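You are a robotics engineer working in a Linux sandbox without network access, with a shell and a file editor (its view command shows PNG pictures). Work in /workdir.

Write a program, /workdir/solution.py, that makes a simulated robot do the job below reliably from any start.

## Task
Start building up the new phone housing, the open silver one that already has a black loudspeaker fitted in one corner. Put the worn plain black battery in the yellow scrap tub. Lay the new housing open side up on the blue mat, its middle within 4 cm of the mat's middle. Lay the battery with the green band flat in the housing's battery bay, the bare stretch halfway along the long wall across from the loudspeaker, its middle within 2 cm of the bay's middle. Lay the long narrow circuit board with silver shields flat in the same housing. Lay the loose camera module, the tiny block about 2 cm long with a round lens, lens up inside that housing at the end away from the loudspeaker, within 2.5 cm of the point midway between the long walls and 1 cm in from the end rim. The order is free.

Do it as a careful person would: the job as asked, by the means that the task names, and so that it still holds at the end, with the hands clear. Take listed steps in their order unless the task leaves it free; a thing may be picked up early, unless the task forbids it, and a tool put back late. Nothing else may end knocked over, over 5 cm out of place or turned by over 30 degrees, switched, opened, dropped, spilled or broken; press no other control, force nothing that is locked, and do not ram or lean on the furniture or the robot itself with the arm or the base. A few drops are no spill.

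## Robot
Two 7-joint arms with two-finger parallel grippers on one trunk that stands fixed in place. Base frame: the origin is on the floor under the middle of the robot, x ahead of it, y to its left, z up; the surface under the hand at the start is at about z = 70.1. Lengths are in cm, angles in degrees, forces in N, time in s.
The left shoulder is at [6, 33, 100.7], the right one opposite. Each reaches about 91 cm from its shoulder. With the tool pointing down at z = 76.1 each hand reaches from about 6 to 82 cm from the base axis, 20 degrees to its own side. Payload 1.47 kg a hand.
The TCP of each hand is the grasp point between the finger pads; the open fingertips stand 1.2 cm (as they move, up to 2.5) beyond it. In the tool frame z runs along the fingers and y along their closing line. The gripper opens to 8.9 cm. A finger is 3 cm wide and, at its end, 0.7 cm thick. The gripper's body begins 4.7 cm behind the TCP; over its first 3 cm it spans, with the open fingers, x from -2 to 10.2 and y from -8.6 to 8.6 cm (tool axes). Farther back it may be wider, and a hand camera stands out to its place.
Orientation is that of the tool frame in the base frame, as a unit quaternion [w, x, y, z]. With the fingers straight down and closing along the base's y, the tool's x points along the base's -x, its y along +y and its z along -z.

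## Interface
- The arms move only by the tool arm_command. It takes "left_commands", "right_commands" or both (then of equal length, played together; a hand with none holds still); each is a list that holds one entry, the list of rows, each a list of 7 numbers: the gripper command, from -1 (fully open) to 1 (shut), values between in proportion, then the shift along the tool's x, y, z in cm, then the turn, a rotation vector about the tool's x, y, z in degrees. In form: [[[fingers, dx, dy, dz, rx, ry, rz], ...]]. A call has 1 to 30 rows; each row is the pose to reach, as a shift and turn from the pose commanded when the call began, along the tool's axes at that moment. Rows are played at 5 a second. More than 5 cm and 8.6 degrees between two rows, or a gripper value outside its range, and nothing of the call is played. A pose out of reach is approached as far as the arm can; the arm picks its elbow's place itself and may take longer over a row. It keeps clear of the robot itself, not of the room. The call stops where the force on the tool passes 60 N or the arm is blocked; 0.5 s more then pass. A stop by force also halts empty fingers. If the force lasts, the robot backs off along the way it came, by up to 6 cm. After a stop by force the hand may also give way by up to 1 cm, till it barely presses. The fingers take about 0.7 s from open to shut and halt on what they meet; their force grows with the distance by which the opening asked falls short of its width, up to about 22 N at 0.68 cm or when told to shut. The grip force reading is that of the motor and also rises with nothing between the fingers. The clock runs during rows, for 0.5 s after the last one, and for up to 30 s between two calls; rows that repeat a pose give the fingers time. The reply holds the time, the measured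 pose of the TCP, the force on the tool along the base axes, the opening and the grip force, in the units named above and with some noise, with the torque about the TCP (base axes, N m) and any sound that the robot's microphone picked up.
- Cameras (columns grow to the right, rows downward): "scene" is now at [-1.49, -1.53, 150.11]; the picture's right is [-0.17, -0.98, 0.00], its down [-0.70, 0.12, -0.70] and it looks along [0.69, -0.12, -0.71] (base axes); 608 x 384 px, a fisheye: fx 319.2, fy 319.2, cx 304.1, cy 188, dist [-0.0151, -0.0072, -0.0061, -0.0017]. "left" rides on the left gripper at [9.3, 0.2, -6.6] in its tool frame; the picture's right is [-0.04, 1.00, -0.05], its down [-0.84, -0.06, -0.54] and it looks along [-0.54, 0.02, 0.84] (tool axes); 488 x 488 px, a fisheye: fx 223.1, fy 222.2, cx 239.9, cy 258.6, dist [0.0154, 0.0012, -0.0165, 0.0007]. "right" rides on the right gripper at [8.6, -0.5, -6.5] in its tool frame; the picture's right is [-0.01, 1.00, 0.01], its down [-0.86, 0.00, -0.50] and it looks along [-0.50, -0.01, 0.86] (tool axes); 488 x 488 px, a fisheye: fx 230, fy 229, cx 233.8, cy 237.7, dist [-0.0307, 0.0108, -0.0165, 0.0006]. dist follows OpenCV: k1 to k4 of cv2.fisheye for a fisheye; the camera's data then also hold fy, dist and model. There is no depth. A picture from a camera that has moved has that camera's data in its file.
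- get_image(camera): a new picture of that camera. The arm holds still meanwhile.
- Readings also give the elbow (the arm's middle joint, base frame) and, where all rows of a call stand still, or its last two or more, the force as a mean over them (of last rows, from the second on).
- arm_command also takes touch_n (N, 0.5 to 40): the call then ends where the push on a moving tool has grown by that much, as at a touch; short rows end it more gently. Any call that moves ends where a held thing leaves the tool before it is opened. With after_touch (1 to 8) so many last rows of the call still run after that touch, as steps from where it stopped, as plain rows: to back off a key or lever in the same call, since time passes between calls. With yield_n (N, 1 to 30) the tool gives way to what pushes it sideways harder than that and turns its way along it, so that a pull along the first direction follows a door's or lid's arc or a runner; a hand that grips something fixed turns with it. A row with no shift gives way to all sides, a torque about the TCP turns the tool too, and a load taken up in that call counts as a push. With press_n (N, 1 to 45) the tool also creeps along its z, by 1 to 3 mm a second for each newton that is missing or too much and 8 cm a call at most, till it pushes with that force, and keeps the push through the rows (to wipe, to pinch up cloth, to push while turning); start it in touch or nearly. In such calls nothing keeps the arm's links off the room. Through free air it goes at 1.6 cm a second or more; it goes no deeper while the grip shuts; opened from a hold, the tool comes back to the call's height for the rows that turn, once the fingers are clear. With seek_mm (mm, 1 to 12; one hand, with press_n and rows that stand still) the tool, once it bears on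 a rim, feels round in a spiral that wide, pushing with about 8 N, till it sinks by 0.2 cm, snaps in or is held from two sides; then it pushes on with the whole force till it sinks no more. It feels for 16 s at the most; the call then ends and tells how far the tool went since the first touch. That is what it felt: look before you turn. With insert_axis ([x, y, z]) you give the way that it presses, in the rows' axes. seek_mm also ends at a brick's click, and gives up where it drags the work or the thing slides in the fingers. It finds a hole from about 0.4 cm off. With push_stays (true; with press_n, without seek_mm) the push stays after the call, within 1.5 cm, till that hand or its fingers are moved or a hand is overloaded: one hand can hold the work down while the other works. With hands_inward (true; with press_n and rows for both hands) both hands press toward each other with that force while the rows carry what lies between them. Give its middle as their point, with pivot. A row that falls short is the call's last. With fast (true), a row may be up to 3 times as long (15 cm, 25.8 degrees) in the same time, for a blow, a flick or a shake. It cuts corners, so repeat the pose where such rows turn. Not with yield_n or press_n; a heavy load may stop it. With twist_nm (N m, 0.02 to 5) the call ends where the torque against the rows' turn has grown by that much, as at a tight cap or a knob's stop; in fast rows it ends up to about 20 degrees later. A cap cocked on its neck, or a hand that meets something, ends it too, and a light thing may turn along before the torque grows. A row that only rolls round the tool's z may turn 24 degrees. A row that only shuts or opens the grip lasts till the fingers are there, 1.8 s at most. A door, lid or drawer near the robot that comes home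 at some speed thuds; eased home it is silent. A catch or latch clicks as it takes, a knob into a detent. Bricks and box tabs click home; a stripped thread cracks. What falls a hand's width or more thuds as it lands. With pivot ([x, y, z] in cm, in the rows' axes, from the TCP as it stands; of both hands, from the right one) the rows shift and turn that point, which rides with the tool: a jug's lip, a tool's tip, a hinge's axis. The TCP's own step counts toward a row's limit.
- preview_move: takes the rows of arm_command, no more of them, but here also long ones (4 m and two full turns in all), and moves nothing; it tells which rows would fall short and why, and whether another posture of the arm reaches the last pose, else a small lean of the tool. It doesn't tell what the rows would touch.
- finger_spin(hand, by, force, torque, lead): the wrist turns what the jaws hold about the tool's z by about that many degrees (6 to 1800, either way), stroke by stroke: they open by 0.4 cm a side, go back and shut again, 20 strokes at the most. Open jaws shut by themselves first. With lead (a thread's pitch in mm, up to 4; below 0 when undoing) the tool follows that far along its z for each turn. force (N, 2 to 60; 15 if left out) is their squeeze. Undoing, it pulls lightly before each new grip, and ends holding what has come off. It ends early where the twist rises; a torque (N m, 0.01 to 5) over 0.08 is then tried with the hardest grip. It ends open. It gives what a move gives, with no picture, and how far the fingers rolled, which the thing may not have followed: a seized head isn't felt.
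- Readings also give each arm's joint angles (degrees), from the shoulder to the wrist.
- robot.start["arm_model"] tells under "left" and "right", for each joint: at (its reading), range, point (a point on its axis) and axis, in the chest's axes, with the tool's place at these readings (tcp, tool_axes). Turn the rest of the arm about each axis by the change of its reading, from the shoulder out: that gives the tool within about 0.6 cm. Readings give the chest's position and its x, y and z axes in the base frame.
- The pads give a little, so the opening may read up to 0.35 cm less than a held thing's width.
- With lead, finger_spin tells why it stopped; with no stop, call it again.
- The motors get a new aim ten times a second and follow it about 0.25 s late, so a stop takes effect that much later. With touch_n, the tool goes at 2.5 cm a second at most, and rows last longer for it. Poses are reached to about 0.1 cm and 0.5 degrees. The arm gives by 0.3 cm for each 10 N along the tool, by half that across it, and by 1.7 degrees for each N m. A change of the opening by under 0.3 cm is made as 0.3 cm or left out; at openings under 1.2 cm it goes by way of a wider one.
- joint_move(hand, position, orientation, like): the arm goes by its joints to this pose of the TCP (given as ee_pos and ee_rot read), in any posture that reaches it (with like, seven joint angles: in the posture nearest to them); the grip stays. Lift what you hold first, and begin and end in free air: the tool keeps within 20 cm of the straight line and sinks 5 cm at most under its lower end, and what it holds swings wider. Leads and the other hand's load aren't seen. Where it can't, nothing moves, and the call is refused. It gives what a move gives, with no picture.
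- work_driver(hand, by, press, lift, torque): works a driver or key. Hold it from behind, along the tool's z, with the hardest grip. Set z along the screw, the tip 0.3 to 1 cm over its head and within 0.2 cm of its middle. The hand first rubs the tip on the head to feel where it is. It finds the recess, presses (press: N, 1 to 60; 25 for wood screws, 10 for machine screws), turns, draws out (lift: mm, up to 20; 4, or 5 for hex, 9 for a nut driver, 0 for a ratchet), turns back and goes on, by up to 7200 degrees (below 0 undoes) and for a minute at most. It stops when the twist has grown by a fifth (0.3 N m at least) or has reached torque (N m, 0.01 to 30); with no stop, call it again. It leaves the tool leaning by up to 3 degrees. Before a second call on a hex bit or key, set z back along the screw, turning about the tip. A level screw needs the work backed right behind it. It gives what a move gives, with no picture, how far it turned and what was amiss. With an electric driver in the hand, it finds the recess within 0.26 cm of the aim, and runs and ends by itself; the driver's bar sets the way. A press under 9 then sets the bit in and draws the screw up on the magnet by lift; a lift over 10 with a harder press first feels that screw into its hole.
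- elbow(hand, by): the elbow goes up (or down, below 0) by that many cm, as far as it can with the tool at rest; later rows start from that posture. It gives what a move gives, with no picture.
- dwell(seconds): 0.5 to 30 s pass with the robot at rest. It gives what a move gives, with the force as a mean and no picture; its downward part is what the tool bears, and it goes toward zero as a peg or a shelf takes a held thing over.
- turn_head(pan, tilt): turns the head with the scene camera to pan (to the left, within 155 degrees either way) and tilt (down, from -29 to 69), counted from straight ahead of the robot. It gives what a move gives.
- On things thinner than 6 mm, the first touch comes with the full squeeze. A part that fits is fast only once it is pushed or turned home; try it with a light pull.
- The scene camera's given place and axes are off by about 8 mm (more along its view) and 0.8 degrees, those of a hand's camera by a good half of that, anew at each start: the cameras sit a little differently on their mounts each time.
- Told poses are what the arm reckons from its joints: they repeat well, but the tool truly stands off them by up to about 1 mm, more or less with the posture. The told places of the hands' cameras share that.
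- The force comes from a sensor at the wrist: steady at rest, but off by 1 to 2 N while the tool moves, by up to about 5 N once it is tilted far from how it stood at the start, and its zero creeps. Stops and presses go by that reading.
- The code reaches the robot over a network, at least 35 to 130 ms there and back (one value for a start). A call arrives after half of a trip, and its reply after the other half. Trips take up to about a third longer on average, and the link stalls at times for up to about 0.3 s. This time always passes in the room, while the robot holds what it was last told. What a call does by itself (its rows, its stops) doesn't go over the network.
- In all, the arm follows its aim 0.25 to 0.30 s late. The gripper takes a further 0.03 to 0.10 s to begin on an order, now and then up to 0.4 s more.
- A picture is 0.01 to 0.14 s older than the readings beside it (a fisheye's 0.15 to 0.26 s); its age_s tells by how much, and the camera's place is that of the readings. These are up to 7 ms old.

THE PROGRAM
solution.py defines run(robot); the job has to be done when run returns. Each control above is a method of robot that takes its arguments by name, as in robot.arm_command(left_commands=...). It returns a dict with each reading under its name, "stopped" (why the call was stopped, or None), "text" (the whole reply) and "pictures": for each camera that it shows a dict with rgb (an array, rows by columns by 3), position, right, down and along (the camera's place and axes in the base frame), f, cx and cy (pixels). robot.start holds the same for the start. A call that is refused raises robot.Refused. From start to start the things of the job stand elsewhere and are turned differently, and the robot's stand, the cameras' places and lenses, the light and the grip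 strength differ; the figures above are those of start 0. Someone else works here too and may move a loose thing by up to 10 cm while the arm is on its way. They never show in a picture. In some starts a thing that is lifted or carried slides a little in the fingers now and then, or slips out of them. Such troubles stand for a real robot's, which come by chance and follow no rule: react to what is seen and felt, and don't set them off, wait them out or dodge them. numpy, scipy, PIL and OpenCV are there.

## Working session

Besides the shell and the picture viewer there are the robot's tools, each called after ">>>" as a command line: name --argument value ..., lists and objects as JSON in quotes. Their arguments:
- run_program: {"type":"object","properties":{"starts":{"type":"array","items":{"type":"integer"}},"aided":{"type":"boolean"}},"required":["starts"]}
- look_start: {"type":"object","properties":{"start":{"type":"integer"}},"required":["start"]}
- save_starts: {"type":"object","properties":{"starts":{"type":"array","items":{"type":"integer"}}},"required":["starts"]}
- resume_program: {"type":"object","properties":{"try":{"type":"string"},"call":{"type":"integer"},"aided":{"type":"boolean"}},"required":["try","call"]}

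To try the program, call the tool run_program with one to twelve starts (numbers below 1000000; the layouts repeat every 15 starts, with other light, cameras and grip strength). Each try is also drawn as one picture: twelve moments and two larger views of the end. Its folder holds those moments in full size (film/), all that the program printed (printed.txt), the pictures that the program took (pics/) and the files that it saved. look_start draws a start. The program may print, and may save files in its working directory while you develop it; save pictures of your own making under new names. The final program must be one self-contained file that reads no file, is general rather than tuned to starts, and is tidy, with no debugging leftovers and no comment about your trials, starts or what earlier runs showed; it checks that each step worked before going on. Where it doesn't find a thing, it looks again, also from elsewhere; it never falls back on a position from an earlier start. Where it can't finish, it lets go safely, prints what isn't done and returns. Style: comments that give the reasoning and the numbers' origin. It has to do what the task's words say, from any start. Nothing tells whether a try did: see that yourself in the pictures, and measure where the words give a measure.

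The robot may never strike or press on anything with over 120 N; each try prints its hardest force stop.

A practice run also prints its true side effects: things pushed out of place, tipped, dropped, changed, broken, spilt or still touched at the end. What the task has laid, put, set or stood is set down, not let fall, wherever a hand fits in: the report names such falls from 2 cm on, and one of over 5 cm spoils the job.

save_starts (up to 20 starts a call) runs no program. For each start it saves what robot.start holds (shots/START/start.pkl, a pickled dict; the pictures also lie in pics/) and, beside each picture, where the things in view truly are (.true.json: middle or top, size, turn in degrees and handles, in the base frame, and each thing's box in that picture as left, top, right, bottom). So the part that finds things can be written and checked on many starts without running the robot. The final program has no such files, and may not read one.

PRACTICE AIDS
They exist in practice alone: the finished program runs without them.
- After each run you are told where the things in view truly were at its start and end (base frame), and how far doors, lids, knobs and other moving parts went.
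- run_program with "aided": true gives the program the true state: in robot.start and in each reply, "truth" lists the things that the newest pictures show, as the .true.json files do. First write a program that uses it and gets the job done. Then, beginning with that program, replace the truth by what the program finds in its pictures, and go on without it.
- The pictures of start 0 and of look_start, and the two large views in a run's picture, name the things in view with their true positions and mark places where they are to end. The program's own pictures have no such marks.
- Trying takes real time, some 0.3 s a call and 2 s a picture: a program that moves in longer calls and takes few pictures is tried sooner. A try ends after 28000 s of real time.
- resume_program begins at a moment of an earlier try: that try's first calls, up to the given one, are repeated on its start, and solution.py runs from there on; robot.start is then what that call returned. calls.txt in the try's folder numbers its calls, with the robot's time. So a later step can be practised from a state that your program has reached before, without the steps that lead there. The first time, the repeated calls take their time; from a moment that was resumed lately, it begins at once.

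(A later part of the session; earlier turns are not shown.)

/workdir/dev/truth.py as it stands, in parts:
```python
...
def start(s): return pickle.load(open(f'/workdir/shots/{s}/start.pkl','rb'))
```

View /workdir/view/sc0.png

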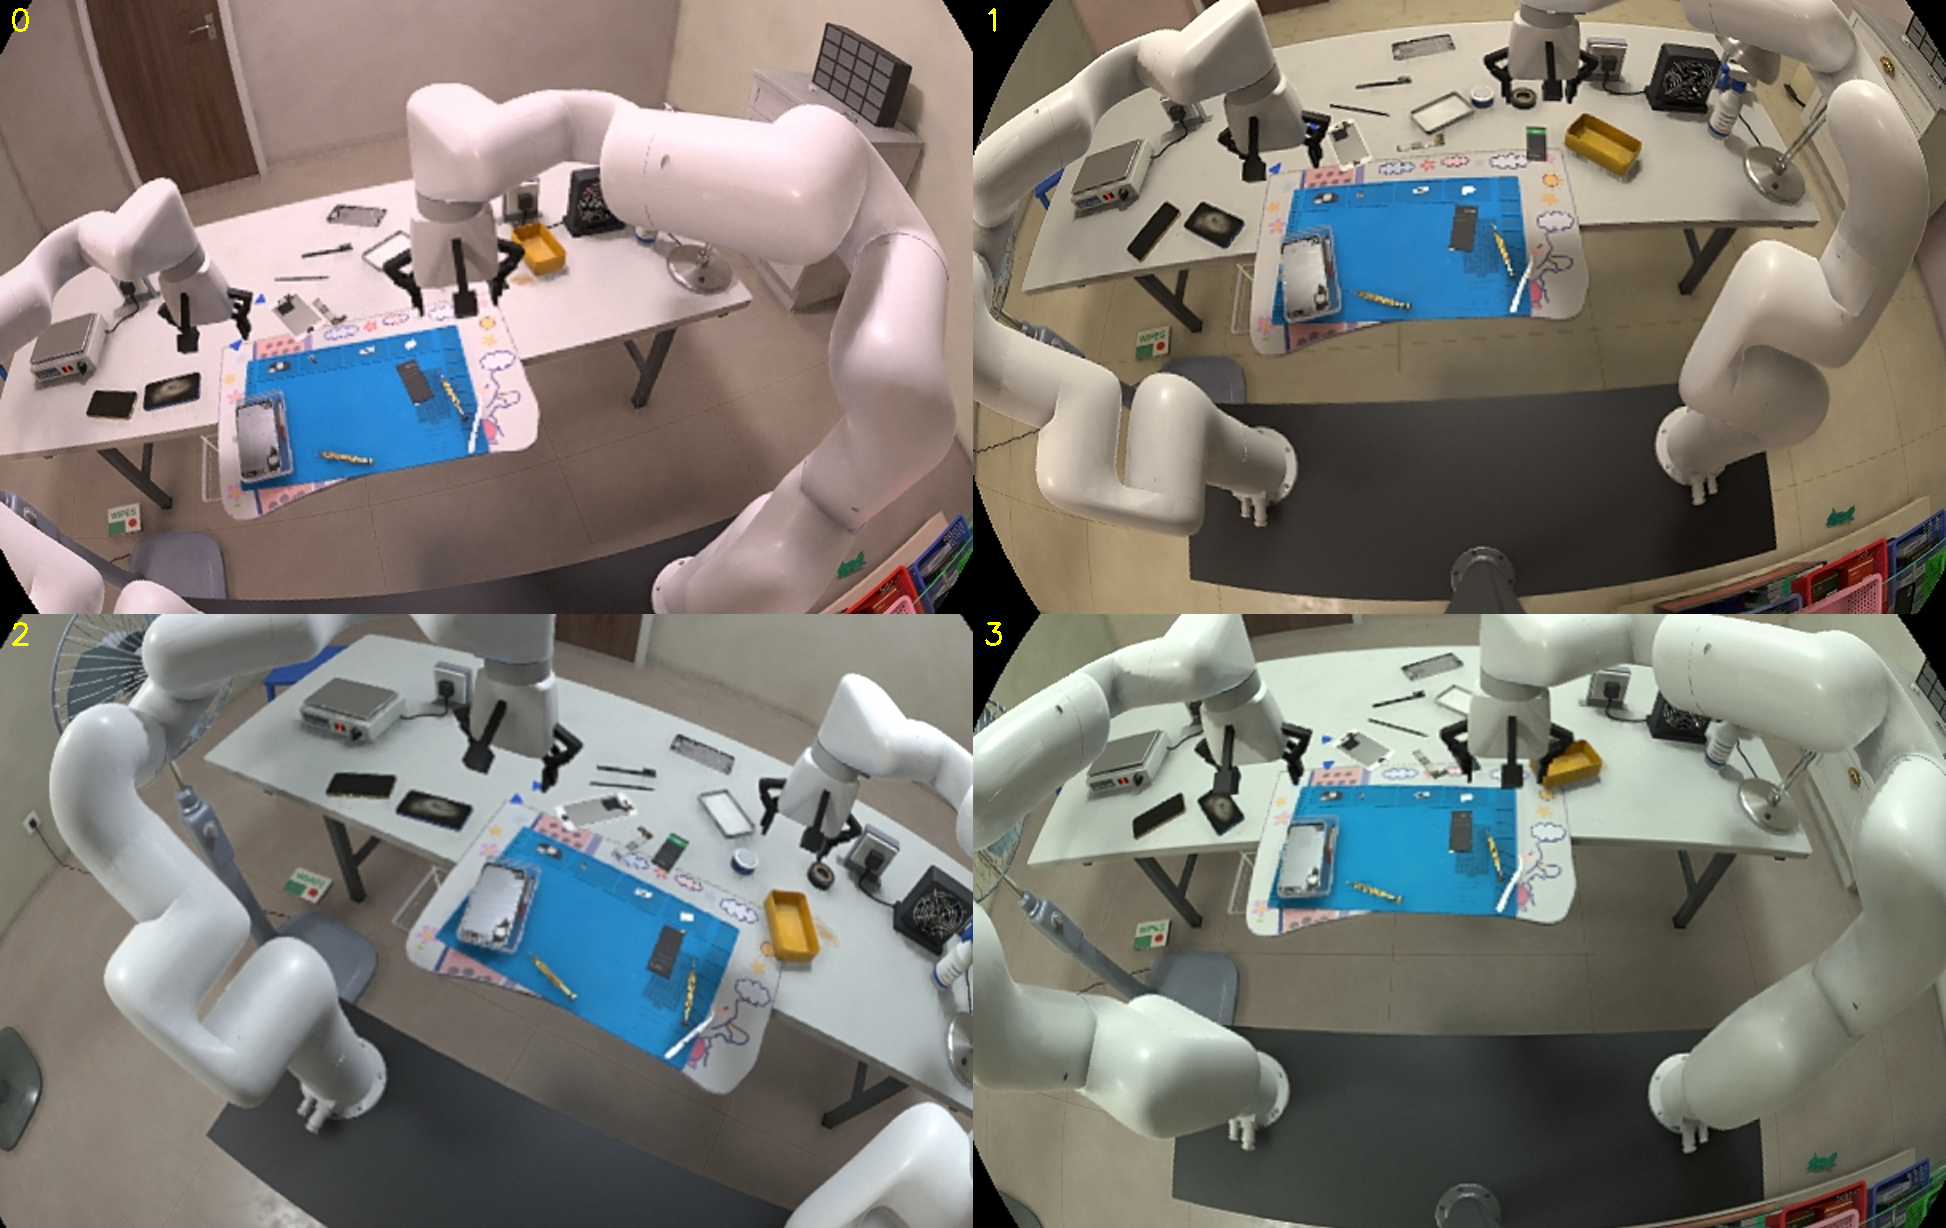

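View /workdir/view/sc2.png

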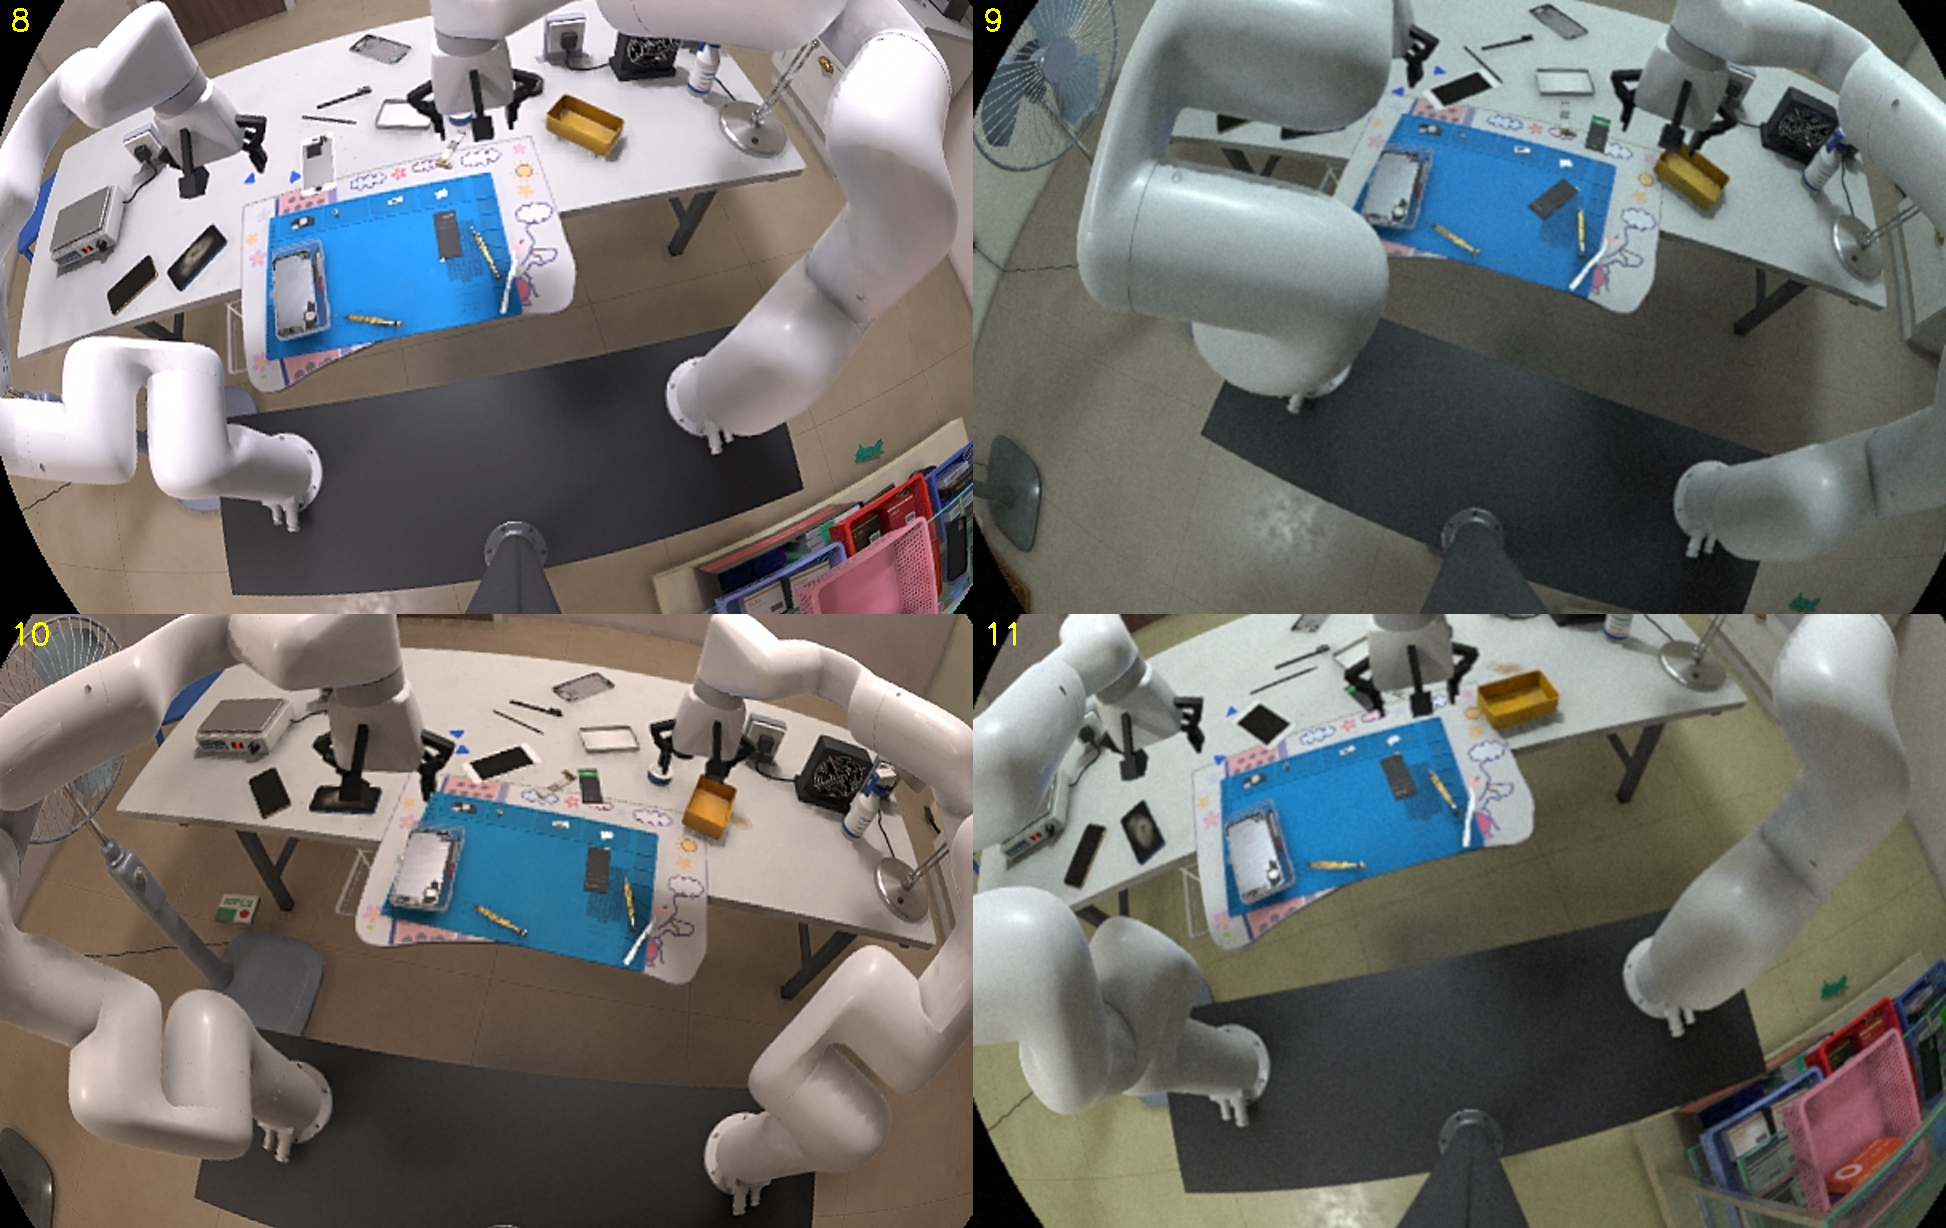

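```bash
cd /workdir; cat > dev/lib0.py <<'E'
import numpy as np, cv2, pickle, time
from scipy.spatial.transform import Rotation as Rot
def quatR(q): return Rot.from_quat([q[1],q[2],q[3],q[0]]).as_matrix()
def down(yaw,pitch=0.0):
    # yaw 0: camera on the robot's side, looking ahead
    return Rot.from_euler('z',yaw,degrees=True).as_matrix()@np.diag([-1.,1,-1])@Rot.from_euler('y',pitch,degrees=True).as_matrix()
class Bot:
    def __init__(s,robot):
        s.r=robot; s.last=robot.start; s.grip={'left':-1.0,'right':-1.0}; s.n=0; s.T={}
        s.cmd={h:(np.array(s.last[h+'_ee_pos'],float),quatR(s.last[h+'_ee_rot'])) for h in s.grip}
        s.note(robot.start)
    def note(s,r):
        if 'left_ee_pos' in r: s.last=r
        tr=r.get('truth')
        if tr:
            if isinstance(tr,dict): tr=tr.get('things',[])
            for t in tr: s.T[t['name']]=t
        return r
    def pose(s,h): return np.array(s.last[h+'_ee_pos'],float),quatR(s.last[h+'_ee_rot'])
    def move(s,h,p,R=None,step=4.0,grip=None,**kw):
        if grip is not None: s.grip[h]=grip
        p=np.array(p,float)
        while True:
            p0,R0=s.cmd[h]
            if R is None: R=R0
            d=R0.T@(p-p0); rv=Rot.from_matrix(R0.T@R).as_rotvec(degrees=True)
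            n=max(1,int(np.ceil(max(np.linalg.norm(d)/step,np.linalg.norm(rv)/8))))
            m=min(n,30)
            rows=[[s.grip[h],*(d*k/n),*(rv*k/n)] for k in range(1,m+1)]
            r=s.note(s.r.arm_command(**{h+'_commands':[[[float(x) for x in q] for q in rows]]},**kw))
            s.cmd[h]=(p0+R0@d*m/n,R0@Rot.from_rotvec(rv*m/n,degrees=True).as_matrix())
            pp,RR=s.pose(h)
            e=np.linalg.norm(pp-s.cmd[h][0]); ea=np.degrees(Rot.from_matrix(RR.T@s.cmd[h][1]).magnitude())
            if r['stopped'] or e>0.5 or ea>2:
                print('stop',r['stopped'],e,ea); s.cmd[h]=(pp,RR); return r
            if m==n: return r
    def setgrip(s,h,g,n=4):
        s.grip[h]=g
        return s.note(s.r.arm_command(**{h+'_commands':[[[g,0,0,0,0,0,0]]*n]}))
    def pic(s,c,tag=''):
        r=s.note(s.r.get_image(camera=c)); p=dict(r['pictures'][c])
        if c!='scene': p['tool']=s.pose(c)
        p['cam']=c;p['truth']=dict(s.T)
        pickle.dump(p,open(f'p{s.n:03d}_{c}_{tag}.pkl','wb')); s.n+=1
        return p
E
cat dev/lib0.py > solution.py; cat >> solution.py <<'E'
def run(robot):
    b=Bot(robot)
    print(robot.start.keys()); print([a for a in dir(robot) if not a.startswith('_')])
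    r=b.note(robot.turn_head(pan=0,tilt=52)); print(r['text'],r.keys(),r['pictures'].keys())
    b.pic('scene'); b.pic('left'); b.pic('right')
    print(b.last['text'])
    for name,h in [('new phone housing','left'),('camera module','left'),('logic board','left'),('worn phone battery','right'),('new phone battery','right'),('scrap tub','right')]:
        t=b.T[name]; c=np.array(t.get('centre',t.get('top')))
        yaw=(t['yaw']+90+90)%180-90
        for dz in (16,9,4):
            if name=='scrap tub' and dz<9: continue
            t0=time.time()
            r=b.move(h,c+[0,0,dz],down(yaw))
            print(name,dz,time.time()-t0,b.cmd[h][0],r[h+'_ee_pos'],r[h+'_joint angles'],r['t'],list(r['pictures'].keys()))
            b.pic(h,name.replace(' ','_'))
        if name!='scrap tub':
            u=np.array([np.cos(np.radians(yaw)),np.sin(np.radians(yaw)),0])
            r=b.move(h,c+[0,0,4]+7*u,down(yaw)); b.pic(h,name.replace(' ','_'))
        b.move(h,c+[0,0,18],down(yaw))
        if name=='logic board': b.move(h,[50,35,95],down(0))
    print(r['text'])
E
```

```text
(no output)
```

>>> run_program --starts '[0]' --aided true

```text
start 0: the program ran to its end; ended at 37 s after 55 calls; force stops 0; side effects: none; picture: runs/002_start0/film.png
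truly, at the start (base frame, cm): worn phone battery middle [57.0, 2.7, 70.5], turned 107.0 degrees; scrap tub top [87.9, -29.2, 70.5], turned -76.0 degrees; new phone housing middle [46.5, 32.6, 73.5], turned -79.0 degrees; blue silicone mat middle [53.7, 14.6, 70.3], turned -87.0 degrees; new phone battery middle [83.0, -17.5, 70.2], turned -79.0 degrees; new housing battery bay top [45.6, 33.7, 73.3], turned -79.0 degrees; logic board middle [79.4, 20.0, 70.2], turned 125.0 degrees; camera module middle [65.5, 23.1, 70.6], turned 130.0 degrees; new housing bracket seat top [53.1, 34.2, 73.3], turned -79.0 degrees; tool case lid middle [47.7, 32.0, 73.0], turned to -0.0 degrees (shut 0.0, open 178.0); bamboo probe stick middle [51.5, 29.6, 70.8], turned 101.0 degrees; small red and white brush middle [51.7, 28.9, 70.9], turned 99.0 degrees; faceted silver screwdriver middle [48.6, 31.0, 71.1], turned -75.0 degrees; clear tool case middle [47.7, 32.1, 71.4], turned -81.0 degrees; cracked loudspeaker middle [41.7, 29.3, 73.4], turned -79.0 degrees; new loudspeaker middle [64.7, 30.4, 70.5], turned 3.0 degrees
truly, at the end (base frame, cm): worn phone battery middle [57.0, 2.7, 70.5], turned 107.0 degrees; scrap tub top [87.9, -29.2, 70.5], turned -76.0 degrees; new phone housing middle [46.5, 32.6, 73.5], turned -79.0 degrees; blue silicone mat middle [53.7, 14.6, 70.3], turned -87.0 degrees; new phone battery middle [83.0, -17.5, 70.2], turned -79.0 degrees; new housing battery bay top [45.6, 33.7, 73.3], turned -79.0 degrees; logic board middle [79.4, 20.0, 70.2], turned 125.0 degrees; camera module middle [65.5, 23.1, 70.6], turned 130.0 degrees; new housing bracket seat top [53.1, 34.2, 73.3], turned -79.0 degrees; alcohol damper pot middle [84.1, -5.0, 71.6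], turned -97.0 degrees; tool case lid middle [47.7, 32.0, 73.0], turned to -0.0 degrees (shut 0.0, open 178.0); cable bracket middle [66.0, 2.4, 70.4], turned -75.0 degrees; ribbed silver screwdriver middle [49.8, 34.4, 71.2], turned -70.0 degrees; cracked loudspeaker middle [41.7, 29.3, 73.4], turned -79.0 degrees; teal screwdriver middle [49.6, 33.0, 71.2], turned -71.0 degrees; faceted silver screwdriver middle [48.6, 31.0, 71.1], turned -75.0 degrees
truly, parts that move: tool case lid turns from 0 (shut) to 178 (open) degrees: -0 at the start, -0 to -0 on the way, -0 at the end; faceted driver swivel cap turns from 0 (shut) to 360 (open) degrees: 0 at the start, 0 to 0 on the way, 0 at the end; clear drawer slides from -42 (shut) to 130 (open) mm: 0 at the start, 0 to 0 on the way, 0 at the end; tweezer leg turns from 0 (shut) to 3 (open) degrees: -0 at the start, -0 to -0 on the way, -0 at the end; blue ringed driver swivel cap turns from 0 (shut) to 360 (open) degrees: 0 at the start, 0 to 0 on the way, 0 at the end; black ringed driver swivel cap turns from 0 (shut) to 360 (open) degrees: -0 at the start, -0 to -0 on the way, -0 at the end
.9, -82.6, -93.7, 29.0, -83.4, 94.1, -120.3] 18.0 []
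stop None 12.33977760843095 0.9686875103452991
stop None 5.512104861121566 1.0840554911693274
worn phone battery 16 1.1263549327850342 [57.   2.7 86.5] [56.96, 2.67, 86.45] [29.1, 35.4, 7.7, 84.9, -4.9, 60.2, -159.1] 24.1 []
worn phone battery 9 0.5853288173675537 [57.   2.7 79.5] [57.04, 2.67, 79.53] [28.8, 40.8, 7.7, 88.1, -6.4, 51.4, -158.1] 25.1 []
worn phone battery 4 0.5991795063018799 [57.   2.7 74.5] [57.06, 2.78, 74.6] [30.3, 45.8, 5.9, 88.2, -5.9, 46.1, -158.4] 26.2 []
stop None 11.366041527286452 2.218000095570016
new phone battery 16 1.2221477031707764 [ 73.99 -10.62  87.02] [73.99, -10.62, 87.02] [17.3, 70.5, 4.6, 22.2, -4.2, 87.3, -174.2] 30.9 []
stop None 13.494780472464164 2.2120683064579323
new phone battery 9 0.4679849147796631 [ 74.07 -10.81  86.79] [74.07, -10.81, 86.79] [17.2, 70.4, 4.5, 22.8, -4.2, 86.9, -174.3] 31.8 []
stop None 16.25750903428935 1.6337916166423891
new phone battery 4 0.5070710182189941 [ 74.29 -11.13  86.36] [74.29, -11.13, 86.36] [16.9, 70.7, 4.4, 22.9, -4.1, 86.4, -174.1] 32.6 []
stop None 20.35672478535289 1.633791616642389
stop None 10.781103839588965 1.633791616642389
stop None 22.11381920881149 1.3892618628433315
scrap tub 16 0.5930037498474121 [ 74.5  -11.61  86.27] [74.5, -11.61, 86.27] [16.5, 71.1, 4.1, 22.3, -3.9, 86.4, -174.6] 35.4 []
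stop None 22.65902689878804 1.3075502389615141
scrap tub 9 0.4597930908203125 [ 74.67 -12.01  86.05] [74.67, -12.01, 86.05] [16.3, 73.6, 4.2, 18.0, -4.0, 88.0, -175.1] 36.2 []
stop None 21.391608167690446 1.3075502389615135
t: 36.2
left_ee_pos: [50.04, 35.09, 94.8]
left_ee_rot: [0.003, 0.0, 1.0, -0.002]
left_ft_force: [0.5, -0.1, -0.3]
left_moment: [0.01, 0.08, 0.0]
left_opening: 8.87
left_grip_force: 0.1
left_joint angles: [103.7, -80.4, -66.3, 118.7, -69.7, 105.0, -132.8]
left_elbow: [17.4, 59.59, 107.7]
right_ee_pos: [74.67, -12.01, 86.05]
right_ee_rot: [0.003, -0.111, 0.994, 0.001]
right_ft_force: [-0.2, 0.1, -0.2]
right_moment: [-0.02, -0.03, 0.0]
right_opening: 8.87
right_grip_force: 0.0
right_joint angles: [16.3, 73.6, 4.2, 18.0, -4.0, 88.0, -175.1]
right_elbow: [34.3, -24.3, 103.9]
right hand out of reach, approached as far as the arm can: row 1 (row 1: joint 7 at its end (1 is at the shoulder); short by 3.4 cm and 0.0 degrees)
right joints allow a turn about the tool's z of: [350.0, 0.0]
chest position: [0.02, 0.0, 100.7]
chest axes: [[1.0, 0.0, 0.0], [0.0, 1.0, 0.0], [0.0, 0.0, 1.0]]
head pan, tilt: [-0.1, 52.1]
```

```bash
cd /workdir/runs/002_start0; ls . pics film | head -100; cut -c1-900 printed.txt | head -80; head -20 calls.txt
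```

```text
.:
calls.txt
film
film.png
p000_scene_.pkl
p001_left_.pkl
p002_right_.pkl
p003_left_new_phone_housing.pkl
p004_left_new_phone_housing.pkl
p005_left_new_phone_housing.pkl
p006_left_new_phone_housing.pkl
p007_left_camera_module.pkl
p008_left_camera_module.pkl
p009_left_camera_module.pkl
p010_left_camera_module.pkl
p011_left_logic_board.pkl
p012_left_logic_board.pkl
p013_left_logic_board.pkl
p014_left_logic_board.pkl
p015_right_worn_phone_battery.pkl
p016_right_worn_phone_battery.pkl
p017_right_worn_phone_battery.pkl
p018_right_worn_phone_battery.pkl
p019_right_new_phone_battery.pkl
p020_right_new_phone_battery.pkl
p021_right_new_phone_battery.pkl
p022_right_new_phone_battery.pkl
p023_right_scrap_tub.pkl
p024_right_scrap_tub.pkl
pics
printed.txt
solution.py

film:
00_0s.png
01_1s.png
02_1s.png
03_7s.png
04_12s.png
05_18s.png
06_18s.png
07_24s.png
08_31s.png
09_36s.png
10_36s.png
11_37s.png

pics:
000_left.json
000_left.png
000_right.json
000_right.png
000_scene.json
000_scene.png
002_scene.json
002_scene.png
003_left.json
003_left.png
004_right.json
004_right.png
006_left.json
006_left.png
008_left.json
008_left.png
010_left.json
010_left.png
012_left.json
012_left.png
016_left.json
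016_left.png
018_left.json
018_left.png
020_left.json
020_left.png
023_left.json
023_left.png
026_left.json
026_left.png
028_left.json
028_left.png
031_left.json
031_left.png
033_left.json
033_left.png
038_right.json
038_right.png
040_right.json
040_right.png
042_right.json
042_right.png
044_right.json
044_right.png
048_right.json
048_right.png
050_right.json
050_right.png
052_right.json
052_right.png
054_right.json
054_right.png
dict_keys(['stopped', 'text', 't', 'left_ee_pos', 'left_ee_rot', 'left_ft_force', 'left_moment', 'left_opening', 'left_grip_force', 'left_joint angles', 'left_elbow', 'right_ee_pos', 'right_ee_rot', 'right_ft_force', 'right_moment', 'right_opening', 'right_grip_force', 'right_joint angles', 'right_elbow', 'chest position', 'chest axes', 'head pan, tilt', 'truth', 'pictures', 'arm_model'])
['Refused', 'start']
t: 1.2
left_ee_pos: [54.91, 33.02, 93.06]
left_ee_rot: [0.0, -0.001, 1.0, 0.0]
left_ft_force: [-0.1, -0.1, 0.0]
left_moment: [0.01, -0.01, 0.0]
left_opening: 8.87
left_grip_force: 0.2
left_joint angles: [105.8, -44.0, -89.1, 113.0, -46.2, 74.3, -147.1]
left_elbow: [16.6, 51.08, 121.8]
right_ee_pos: [45.98, -5.76, 102.7]
right_ee_rot: [0.0, 0.0, 1.0, 0.0]
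right_ft_force: [0.1, 0.0, -0.1]
right_moment: [0.01, 0.01, 0.0]
right_opening: 8.87
right_grip_force: 0.0
right_joint angles: [29.0, 1.0, 5.3, 105.9, -0.1, 73.1, -145.7]
right_elbow: [10.8, -29.81, 129.9]
chest position: [0.02, 0.0, 100.7]
chest axes: [[1.0, 0.0, 0.0], [0.0, 1.0, 0.0], [0.0, 0.0, 1.0]]
head pan, tilt: [-0.1, 52.0] dict_keys(['stopped', 'text', 't', 'left_ee_pos', 'left_ee_rot', 'left_ft_force', 'left_moment', 'left_opening', 'left_grip_force', 'left_joint angles', 'left_elbow', 'right_ee_pos', 'right_ee_rot', 'right_ft_force', 'right_moment', 'right_opening', 'right_grip_force', 'right_joint angles', 'right_elbow', 'chest position', 'chest axes', 'head pan, tilt', 'truth', 'pictures']) dict_keys([])
t: 1.2
left_ee_pos: [54.91, 33.02, 93.06]
left_ee_rot: [0.0, -0.001, 1.0, 0.0]
left_ft_force: [-0.1, -0.1, 0.0]
left_moment: [0.01, -0.01, 0.0]
left_opening: 8.87
left_grip_force: 0.2
left_joint angles: [105.8, -44.0, -89.1, 113.0, -46.2, 74.3, -147.1]
left_elbow: [16.6, 51.08, 121.8]
right_ee_pos: [45.98, -5.76, 102.7]
right_ee_rot: [0.0, 0.0, 1.0, 0.0]
right_ft_force: [0.1, 0.0, -0.1]
right_moment: [0.01, 0.01, 0.0]
right_opening: 8.87
right_grip_force: 0.0
right_joint angles: [29.0, 1.0, 5.3, 105.9, -0.1, 73.1, -145.7]
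right_elbow: [10.8, -29.81, 129.9]
chest position: [0.02, 0.0, 100.7]
chest axes: [[1.0, 0.0, 0.0], [0.0, 1.0, 0.0], [0.0, 0.0, 1.0]]
head pan, tilt: [-0.1, 52.0]
new phone housing 16 0.7298121452331543 [46.5 32.6 89.5] [46.49, 32.54, 89.51] [86.4, -42.9, -77.1, 134.0, -46.9, 66.2, -132.5] 2.6 []
new phone housing 9 0.6451482772827148 [46.5 32.6 82.5] [46.5, 32.56, 82.47] [94.3, -42.6, -91.2, 137.1, -54.3, 56.8, -129.2] 3.6 []
new phone housing 4 0.5799646377563477 [46.5 32.6 77.5] [46.56, 32.54, 77.53] [101.8, -44.0, -102.6, 137.5, -61.4, 50.7, -125.6] 4.7 []
camera module 16 1.2927498817443848 [65.5 23.1 86.6] [65.57, 23.06, 86.63] [145.8, -49.7, -118.1, 88.0, -45.5, 70.5, -104.9] 9.1 []
camera module 9 0.579221248626709 [65.5 23.1 79.6] [65.6, 23.01, 79.59] [147.8, -54.7, -123.1, 90.5, -50.0, 63.2, -102.6] 10.2 []
camera module 4 0.6698923110961914 [65.5 23.1 74.6] [65.54, 23.06, 74.63] [149.0, -59.4, -126.1, 90.7, -54.1, 59.2, -100.7] 11.4 []
stop None 3.4155526639183744 1.3673486477640595
logic board 16 0.8863699436187744 [76.12 20.74 86.8 ] [76.12, 20.74, 86.8] [176.0, -70.7, -127.0, 32.9, -49.0, 88.2, -121.9] 15.6 []
stop None 6.545456439393666 1.0637772089042423
logic board 9 0.7381057739257812 [76.62 20.65 85.09] [76.62, 20.65, 85.09] [175.3, -81.0, -93.3, 28.0, -83.0, 96.1, -120.5] 16.9 []
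stop None 9.397499667464745 0.9686875103453029
logic board 4 0.6422252655029297 [76.92 20.51 83.25] [76.92, 20.51, 83.25] [174.9, -82.6, -93.7, 29.0, -83.4, 94.1, -120.3] 18.0 []
stop None 12.33977760843095 0.9686875103452991
stop None 5.512104861121566 1.0840554911693274
worn phone battery 16 1.1263549327850342 [57.   2.7 86.5] [56.96, 2.67, 86.45] [29.1, 35.4, 7.7, 84.9, -4.9, 60.2, -159.1] 24.1 []
worn phone battery 9 0.5853288173675537 [57.   2.7 79.5] [57.04, 2.67, 79.53] [28.8, 40.8, 7.7, 88.1, -6.4, 51.4, -158.1] 25.1 []
worn phone battery 4 0.5991795063018799 [57.   2.7 74.5] [57.06, 2.78, 74.6] [30.3, 45.8, 5.9, 88.2, -5.9, 46.1, -158.4] 26.2 []
stop None 11.366041527286452 2.218000095570016
new phone battery 16 1.2221477031707764 [ 73.99 -10.62  87.02] [73.99, -10.62, 87.02] [17.3, 70.5, 4.6, 22.2, -4.2, 87.3, -174.2] 30.9 []
stop None 13.494780472464164 2.2120683064579323
new phone battery 9 0.4679849147796631 [ 74.07 -10.81  86.79] [74.07, -10.81, 86.79] [17.2, 70.4, 4.5, 22.8, -4.2, 86.9, -174.3] 31.8 []
stop None 16.25750903428935 1.6337916166423891
new phone battery 4 0.5070710182189941 [ 74.29 -11.13  86.36] [74.29, -11.13, 86.36] [16.9, 70.7, 4.4, 22.9, -4.1, 86.4, -174.1] 32.6 []
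stop None 20.35672478535289 1.633791616642389
stop None 10.781103839588965 1.633791616642389
stop None 22.11381920881149 1.3892618628433315
scrap tub 16 0.5930037498474121 [ 74.5  -11.61  86.27] [74.5, -11.61, 86.27] [16.5, 71.1, 4.1, 22.3, -3.9, 86.4, -174.6] 35.4 []
stop None 22.65902689878804 1.3075502389615141
scrap tub 9 0.4597930908203125 [ 74.67 -12.01  86.05] [74.67, -12.01, 86.05] [16.3, 73.6, 4.2, 18.0, -4.0, 88.0, -175.1] 36.2 []
stop None 21.391608167690446 1.3075502389615135
t: 36.2
left_ee_pos: [50.04, 35.09, 94.8]
left_ee_rot: [0.003, 0.0, 1.0, -0.002]
left_ft_force: [0.5, -0.1, -0.3]
left_moment: [0.01, 0.08, 0.0]
left_opening: 8.87
left_grip_force: 0.1
left_joint angles: [103.7, -80.4, -66.3, 118.7, -69.7, 105.0, -132.8]
1 1.2 s turn_head
2 1.2 s get_image
3 1.3 s get_image
4 1.4 s get_image
5 2.6 s arm_command
6 2.6 s get_image
7 3.6 s arm_command
8 3.7 s get_image
9 4.7 s arm_command
10 4.8 s get_image
11 5.8 s arm_command
12 5.8 s get_image
13 7.2 s arm_command
14 9.1 s arm_command
15 9.2 s get_image
16 10.2 s arm_command
17 10.2 s get_image
18 11.4 s arm_command
19 11.4 s get_image
20 12.4 s arm_command
```

View /workdir/runs/002_start0/film.png

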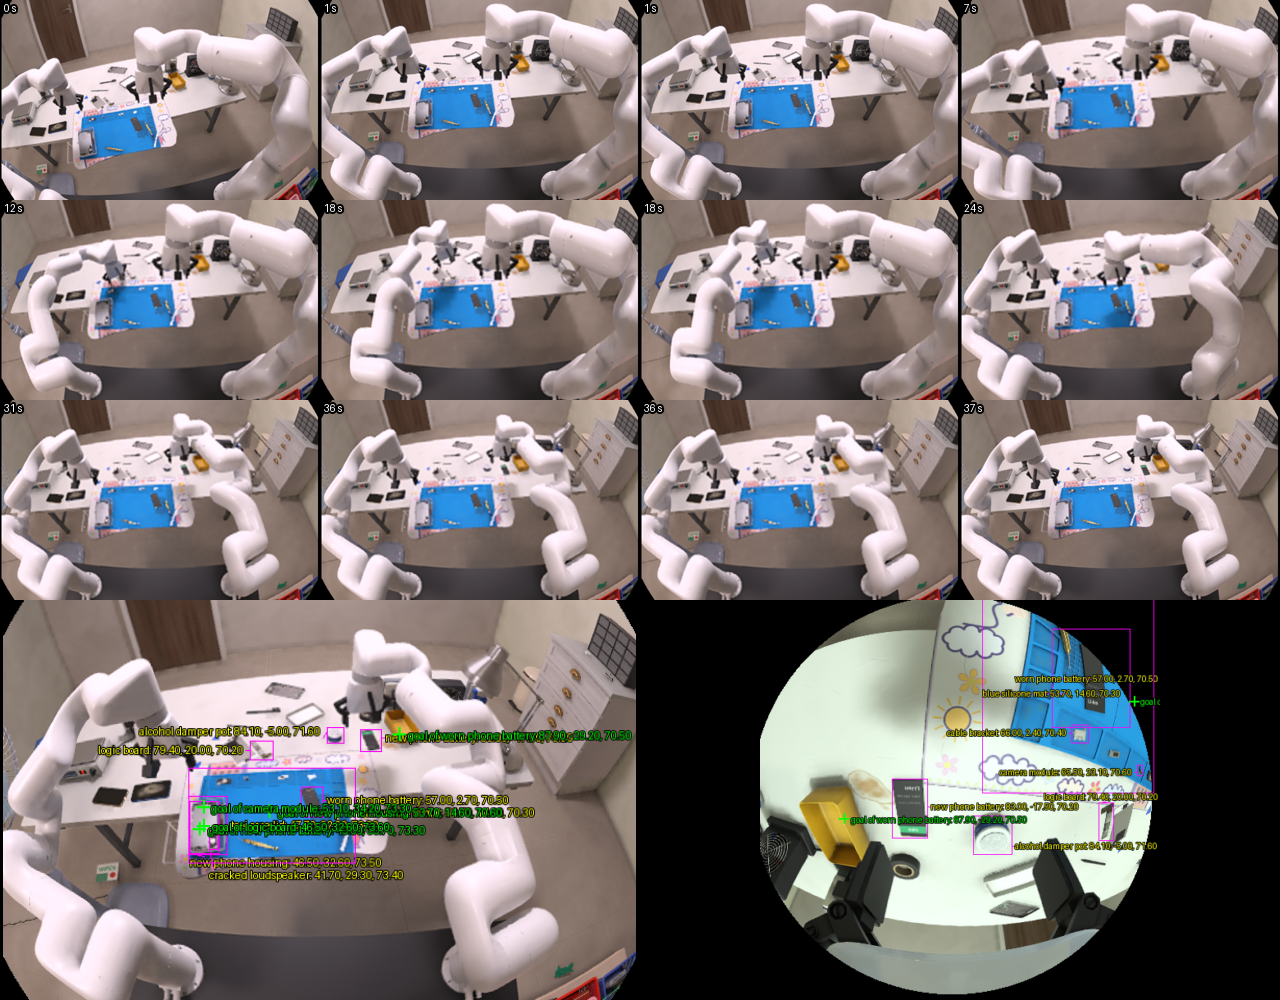

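```bash
cd /workdir; cat > dev/mont.py <<'E'
import sys,cv2,numpy as np,pickle
def load(f):
    if f.endswith('.pkl'): return pickle.load(open(f,'rb'))['rgb'][:,:,::-1].copy()
    return cv2.imread(f)
def mont(ims,cols,out,scale=1,labels=None):
    ims=[cv2.resize(i,None,fx=scale,fy=scale,interpolation=cv2.INTER_CUBIC) if scale!=1 else i.copy() for i in ims]
    H=max(i.shape[0] for i in ims);W=max(i.shape[1] for i in ims)
    rows=(len(ims)+cols-1)//cols
    o=np.zeros((rows*H,cols*W,3),np.uint8)
    for k,i in enumerate(ims):
        if i.ndim==2: i=cv2.cvtColor(i,cv2.COLOR_GRAY2BGR)
        i=np.ascontiguousarray(i)
        if labels: cv2.putText(i,str(labels[k]),(3,14),0,0.45,(0,0,0),3); cv2.putText(i,str(labels[k]),(3,14),0,0.45,(0,255,255),1)
        o[k//cols*H:k//cols*H+i.shape[0],k%cols*W:k%cols*W+i.shape[1]]=i
    cv2.imwrite(out,o)
if __name__=='__main__':
    mont([load(f) for f in sys.argv[4:]],int(sys.argv[2]),'/workdir/view/'+sys.argv[1]+'.png',float(sys.argv[3]),[f.split('/')[-1][:22] for f in sys.argv[4:]])
E
cd runs/002_start0; python3 ../../dev/mont.py a 2 2 p004* p005* p009* p013*
```

```text
(no output)
```

View /workdir/view/a.png

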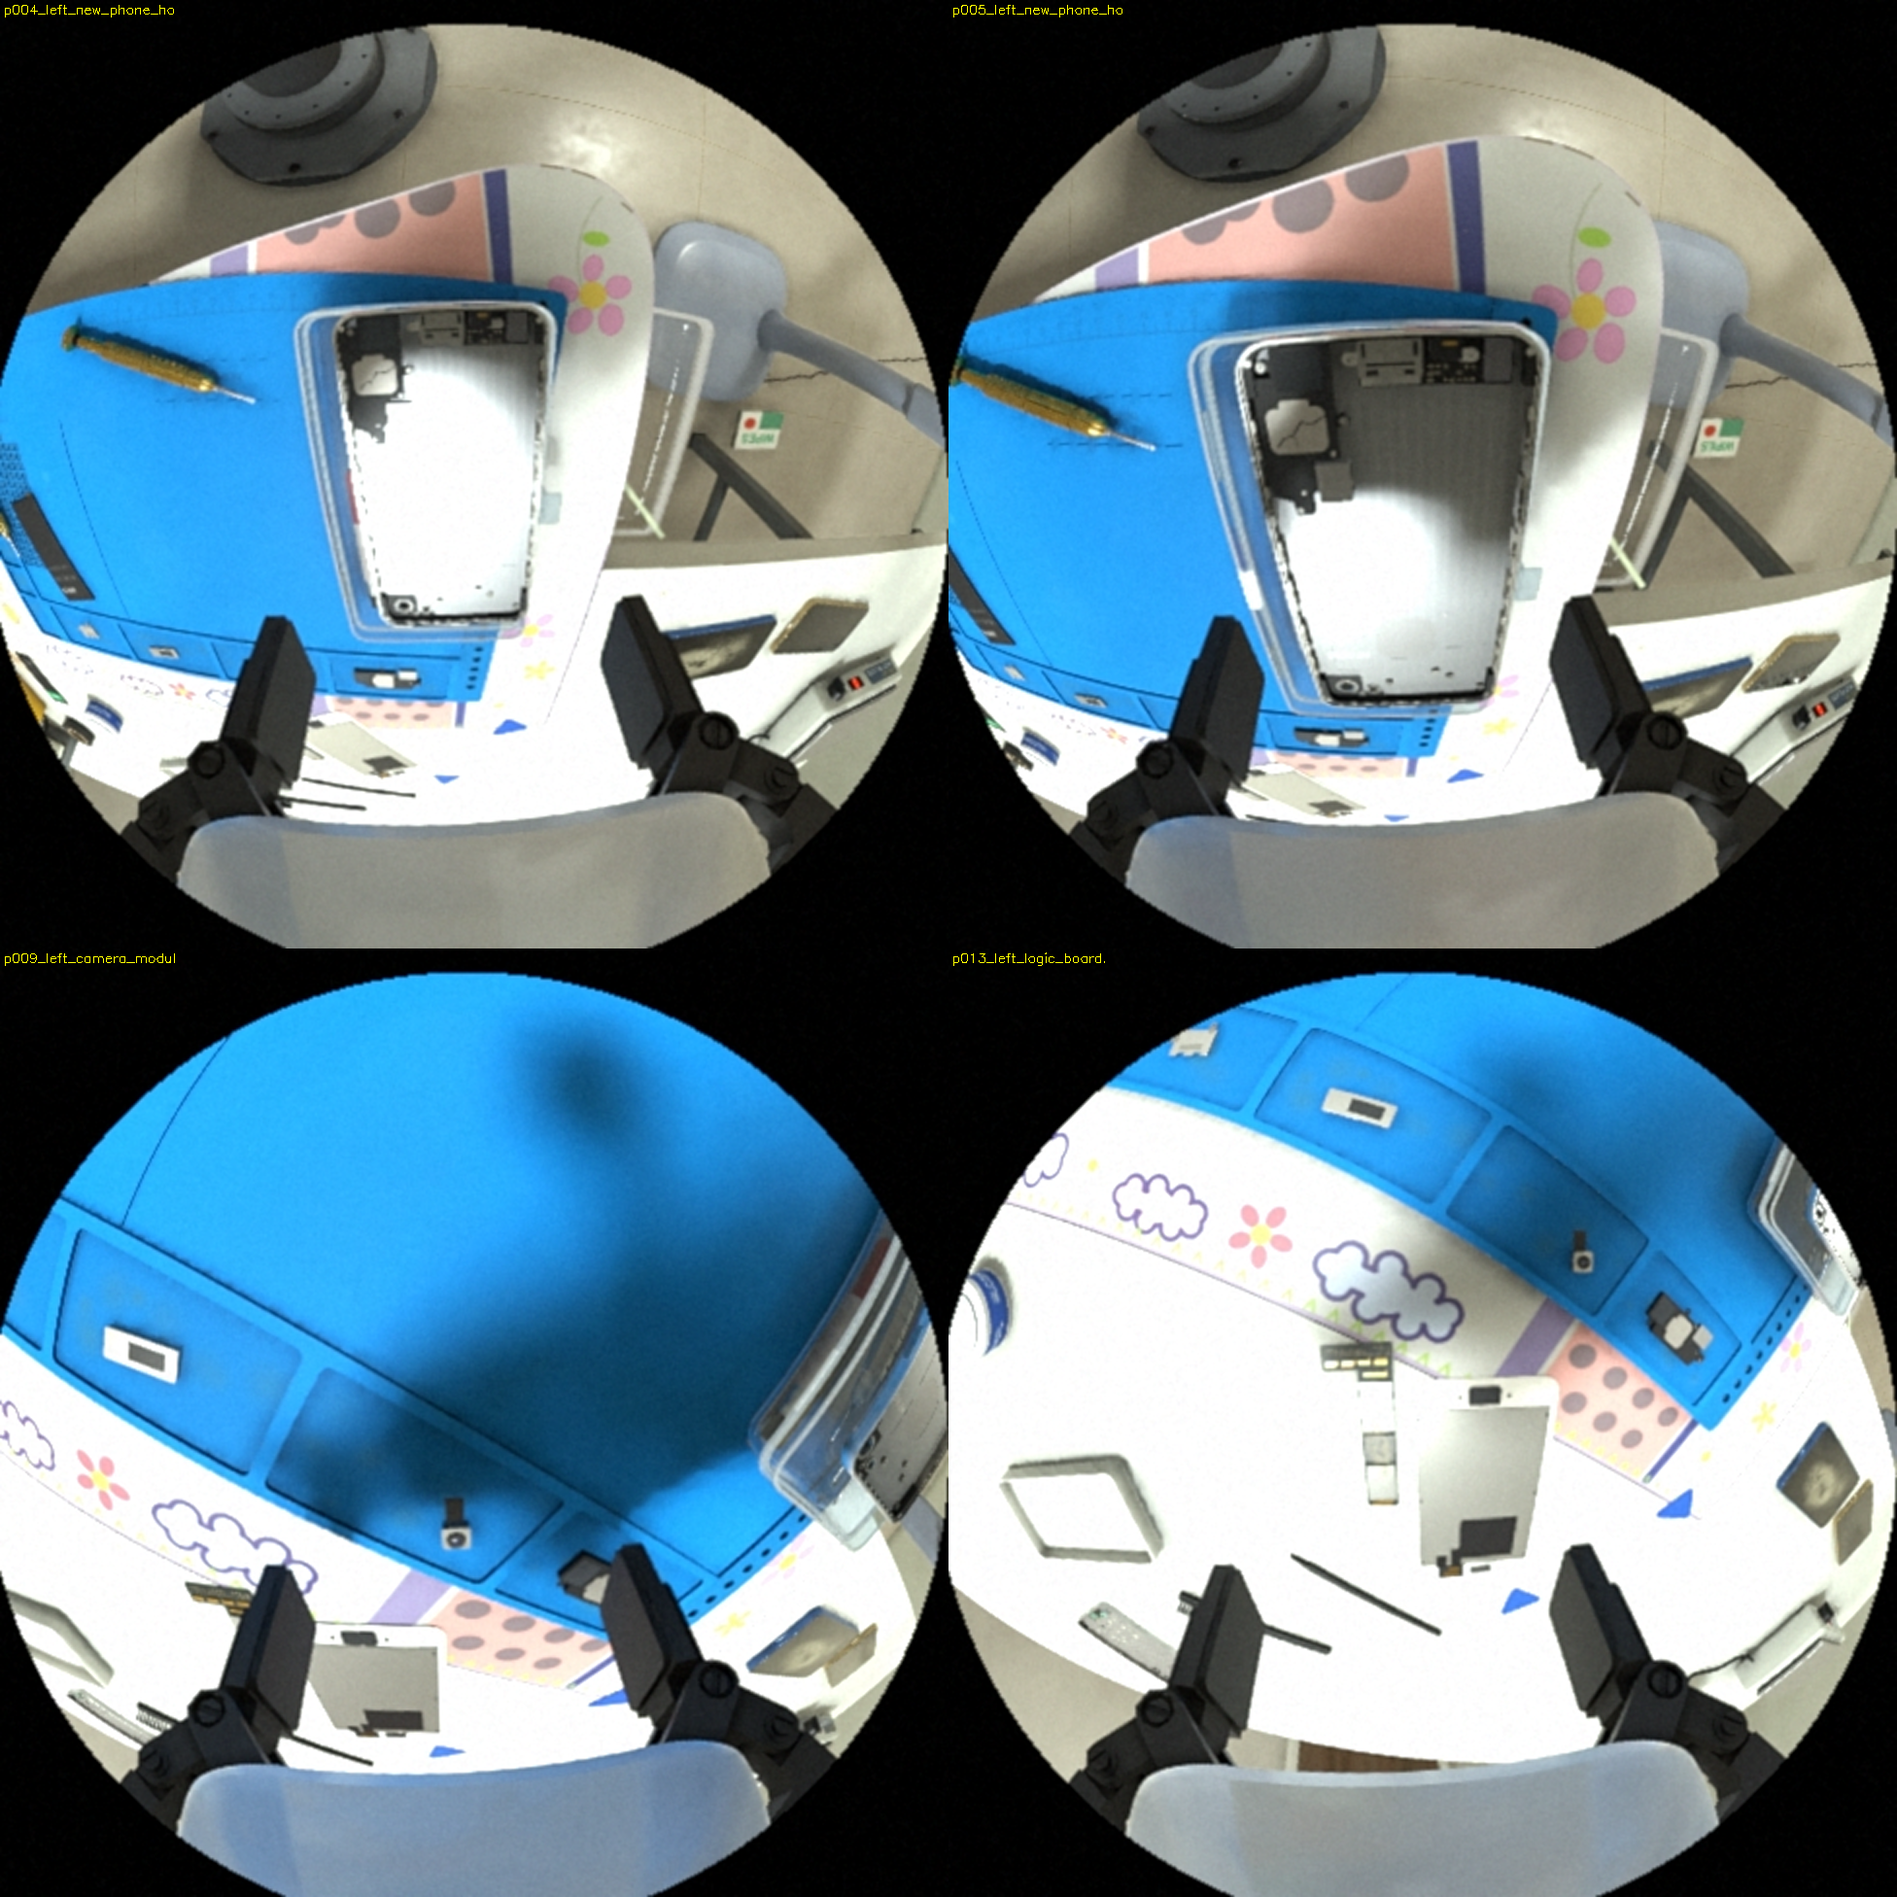

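>>> save_starts --starts '[20,21,22,23,24,25,26,27,28,29,35,37,39,50,52,54,65,67,69,30]'

```text
shots/20: start.pkl, pics/000_scene.true.json, pics/000_right.true.json, pics/000_left.true.json
shots/21: start.pkl, pics/000_scene.true.json, pics/000_right.true.json, pics/000_left.true.json
shots/22: start.pkl, pics/000_scene.true.json, pics/000_right.true.json, pics/000_left.true.json
shots/23: start.pkl, pics/000_scene.true.json, pics/000_right.true.json, pics/000_left.true.json
shots/24: start.pkl, pics/000_scene.true.json, pics/000_right.true.json, pics/000_left.true.json
shots/25: start.pkl, pics/000_scene.true.json, pics/000_right.true.json, pics/000_left.true.json
shots/26: start.pkl, pics/000_scene.true.json, pics/000_right.true.json, pics/000_left.true.json
shots/27: start.pkl, pics/000_scene.true.json, pics/000_right.true.json, pics/000_left.true.json
shots/28: start.pkl, pics/000_scene.true.json, pics/000_right.true.json, pics/000_left.true.json
shots/29: start.pkl, pics/000_scene.true.json, pics/000_right.true.json, pics/000_left.true.json
shots/35: start.pkl, pics/000_scene.true.json, pics/000_right.true.json, pics/000_left.true.json
shots/37: start.pkl, pics/000_scene.true.json, pics/000_right.true.json, pics/000_left.true.json
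shots/39: start.pkl, pics/000_scene.true.json, pics/000_right.true.json, pics/000_left.true.json
shots/50: start.pkl, pics/000_scene.true.json, pics/000_right.true.json, pics/000_left.true.json
shots/52: start.pkl, pics/000_scene.true.json, pics/000_right.true.json, pics/000_left.true.json
shots/54: start.pkl, pics/000_scene.true.json, pics/000_right.true.json, pics/000_left.true.json
shots/65: start.pkl, pics/000_scene.true.json, pics/000_right.true.json, pics/000_left.true.json
shots/67: start.pkl, pics/000_scene.true.json, pics/000_right.true.json, pics/000_left.true.json
shots/69: start.pkl, pics/000_scene.true.json, pics/000_right.true.json, pics/000_left.true.json
shots/30: start.pkl, pics/000_scene.true.json, pics/000_right.true.json, pics/000_left.true.json
```

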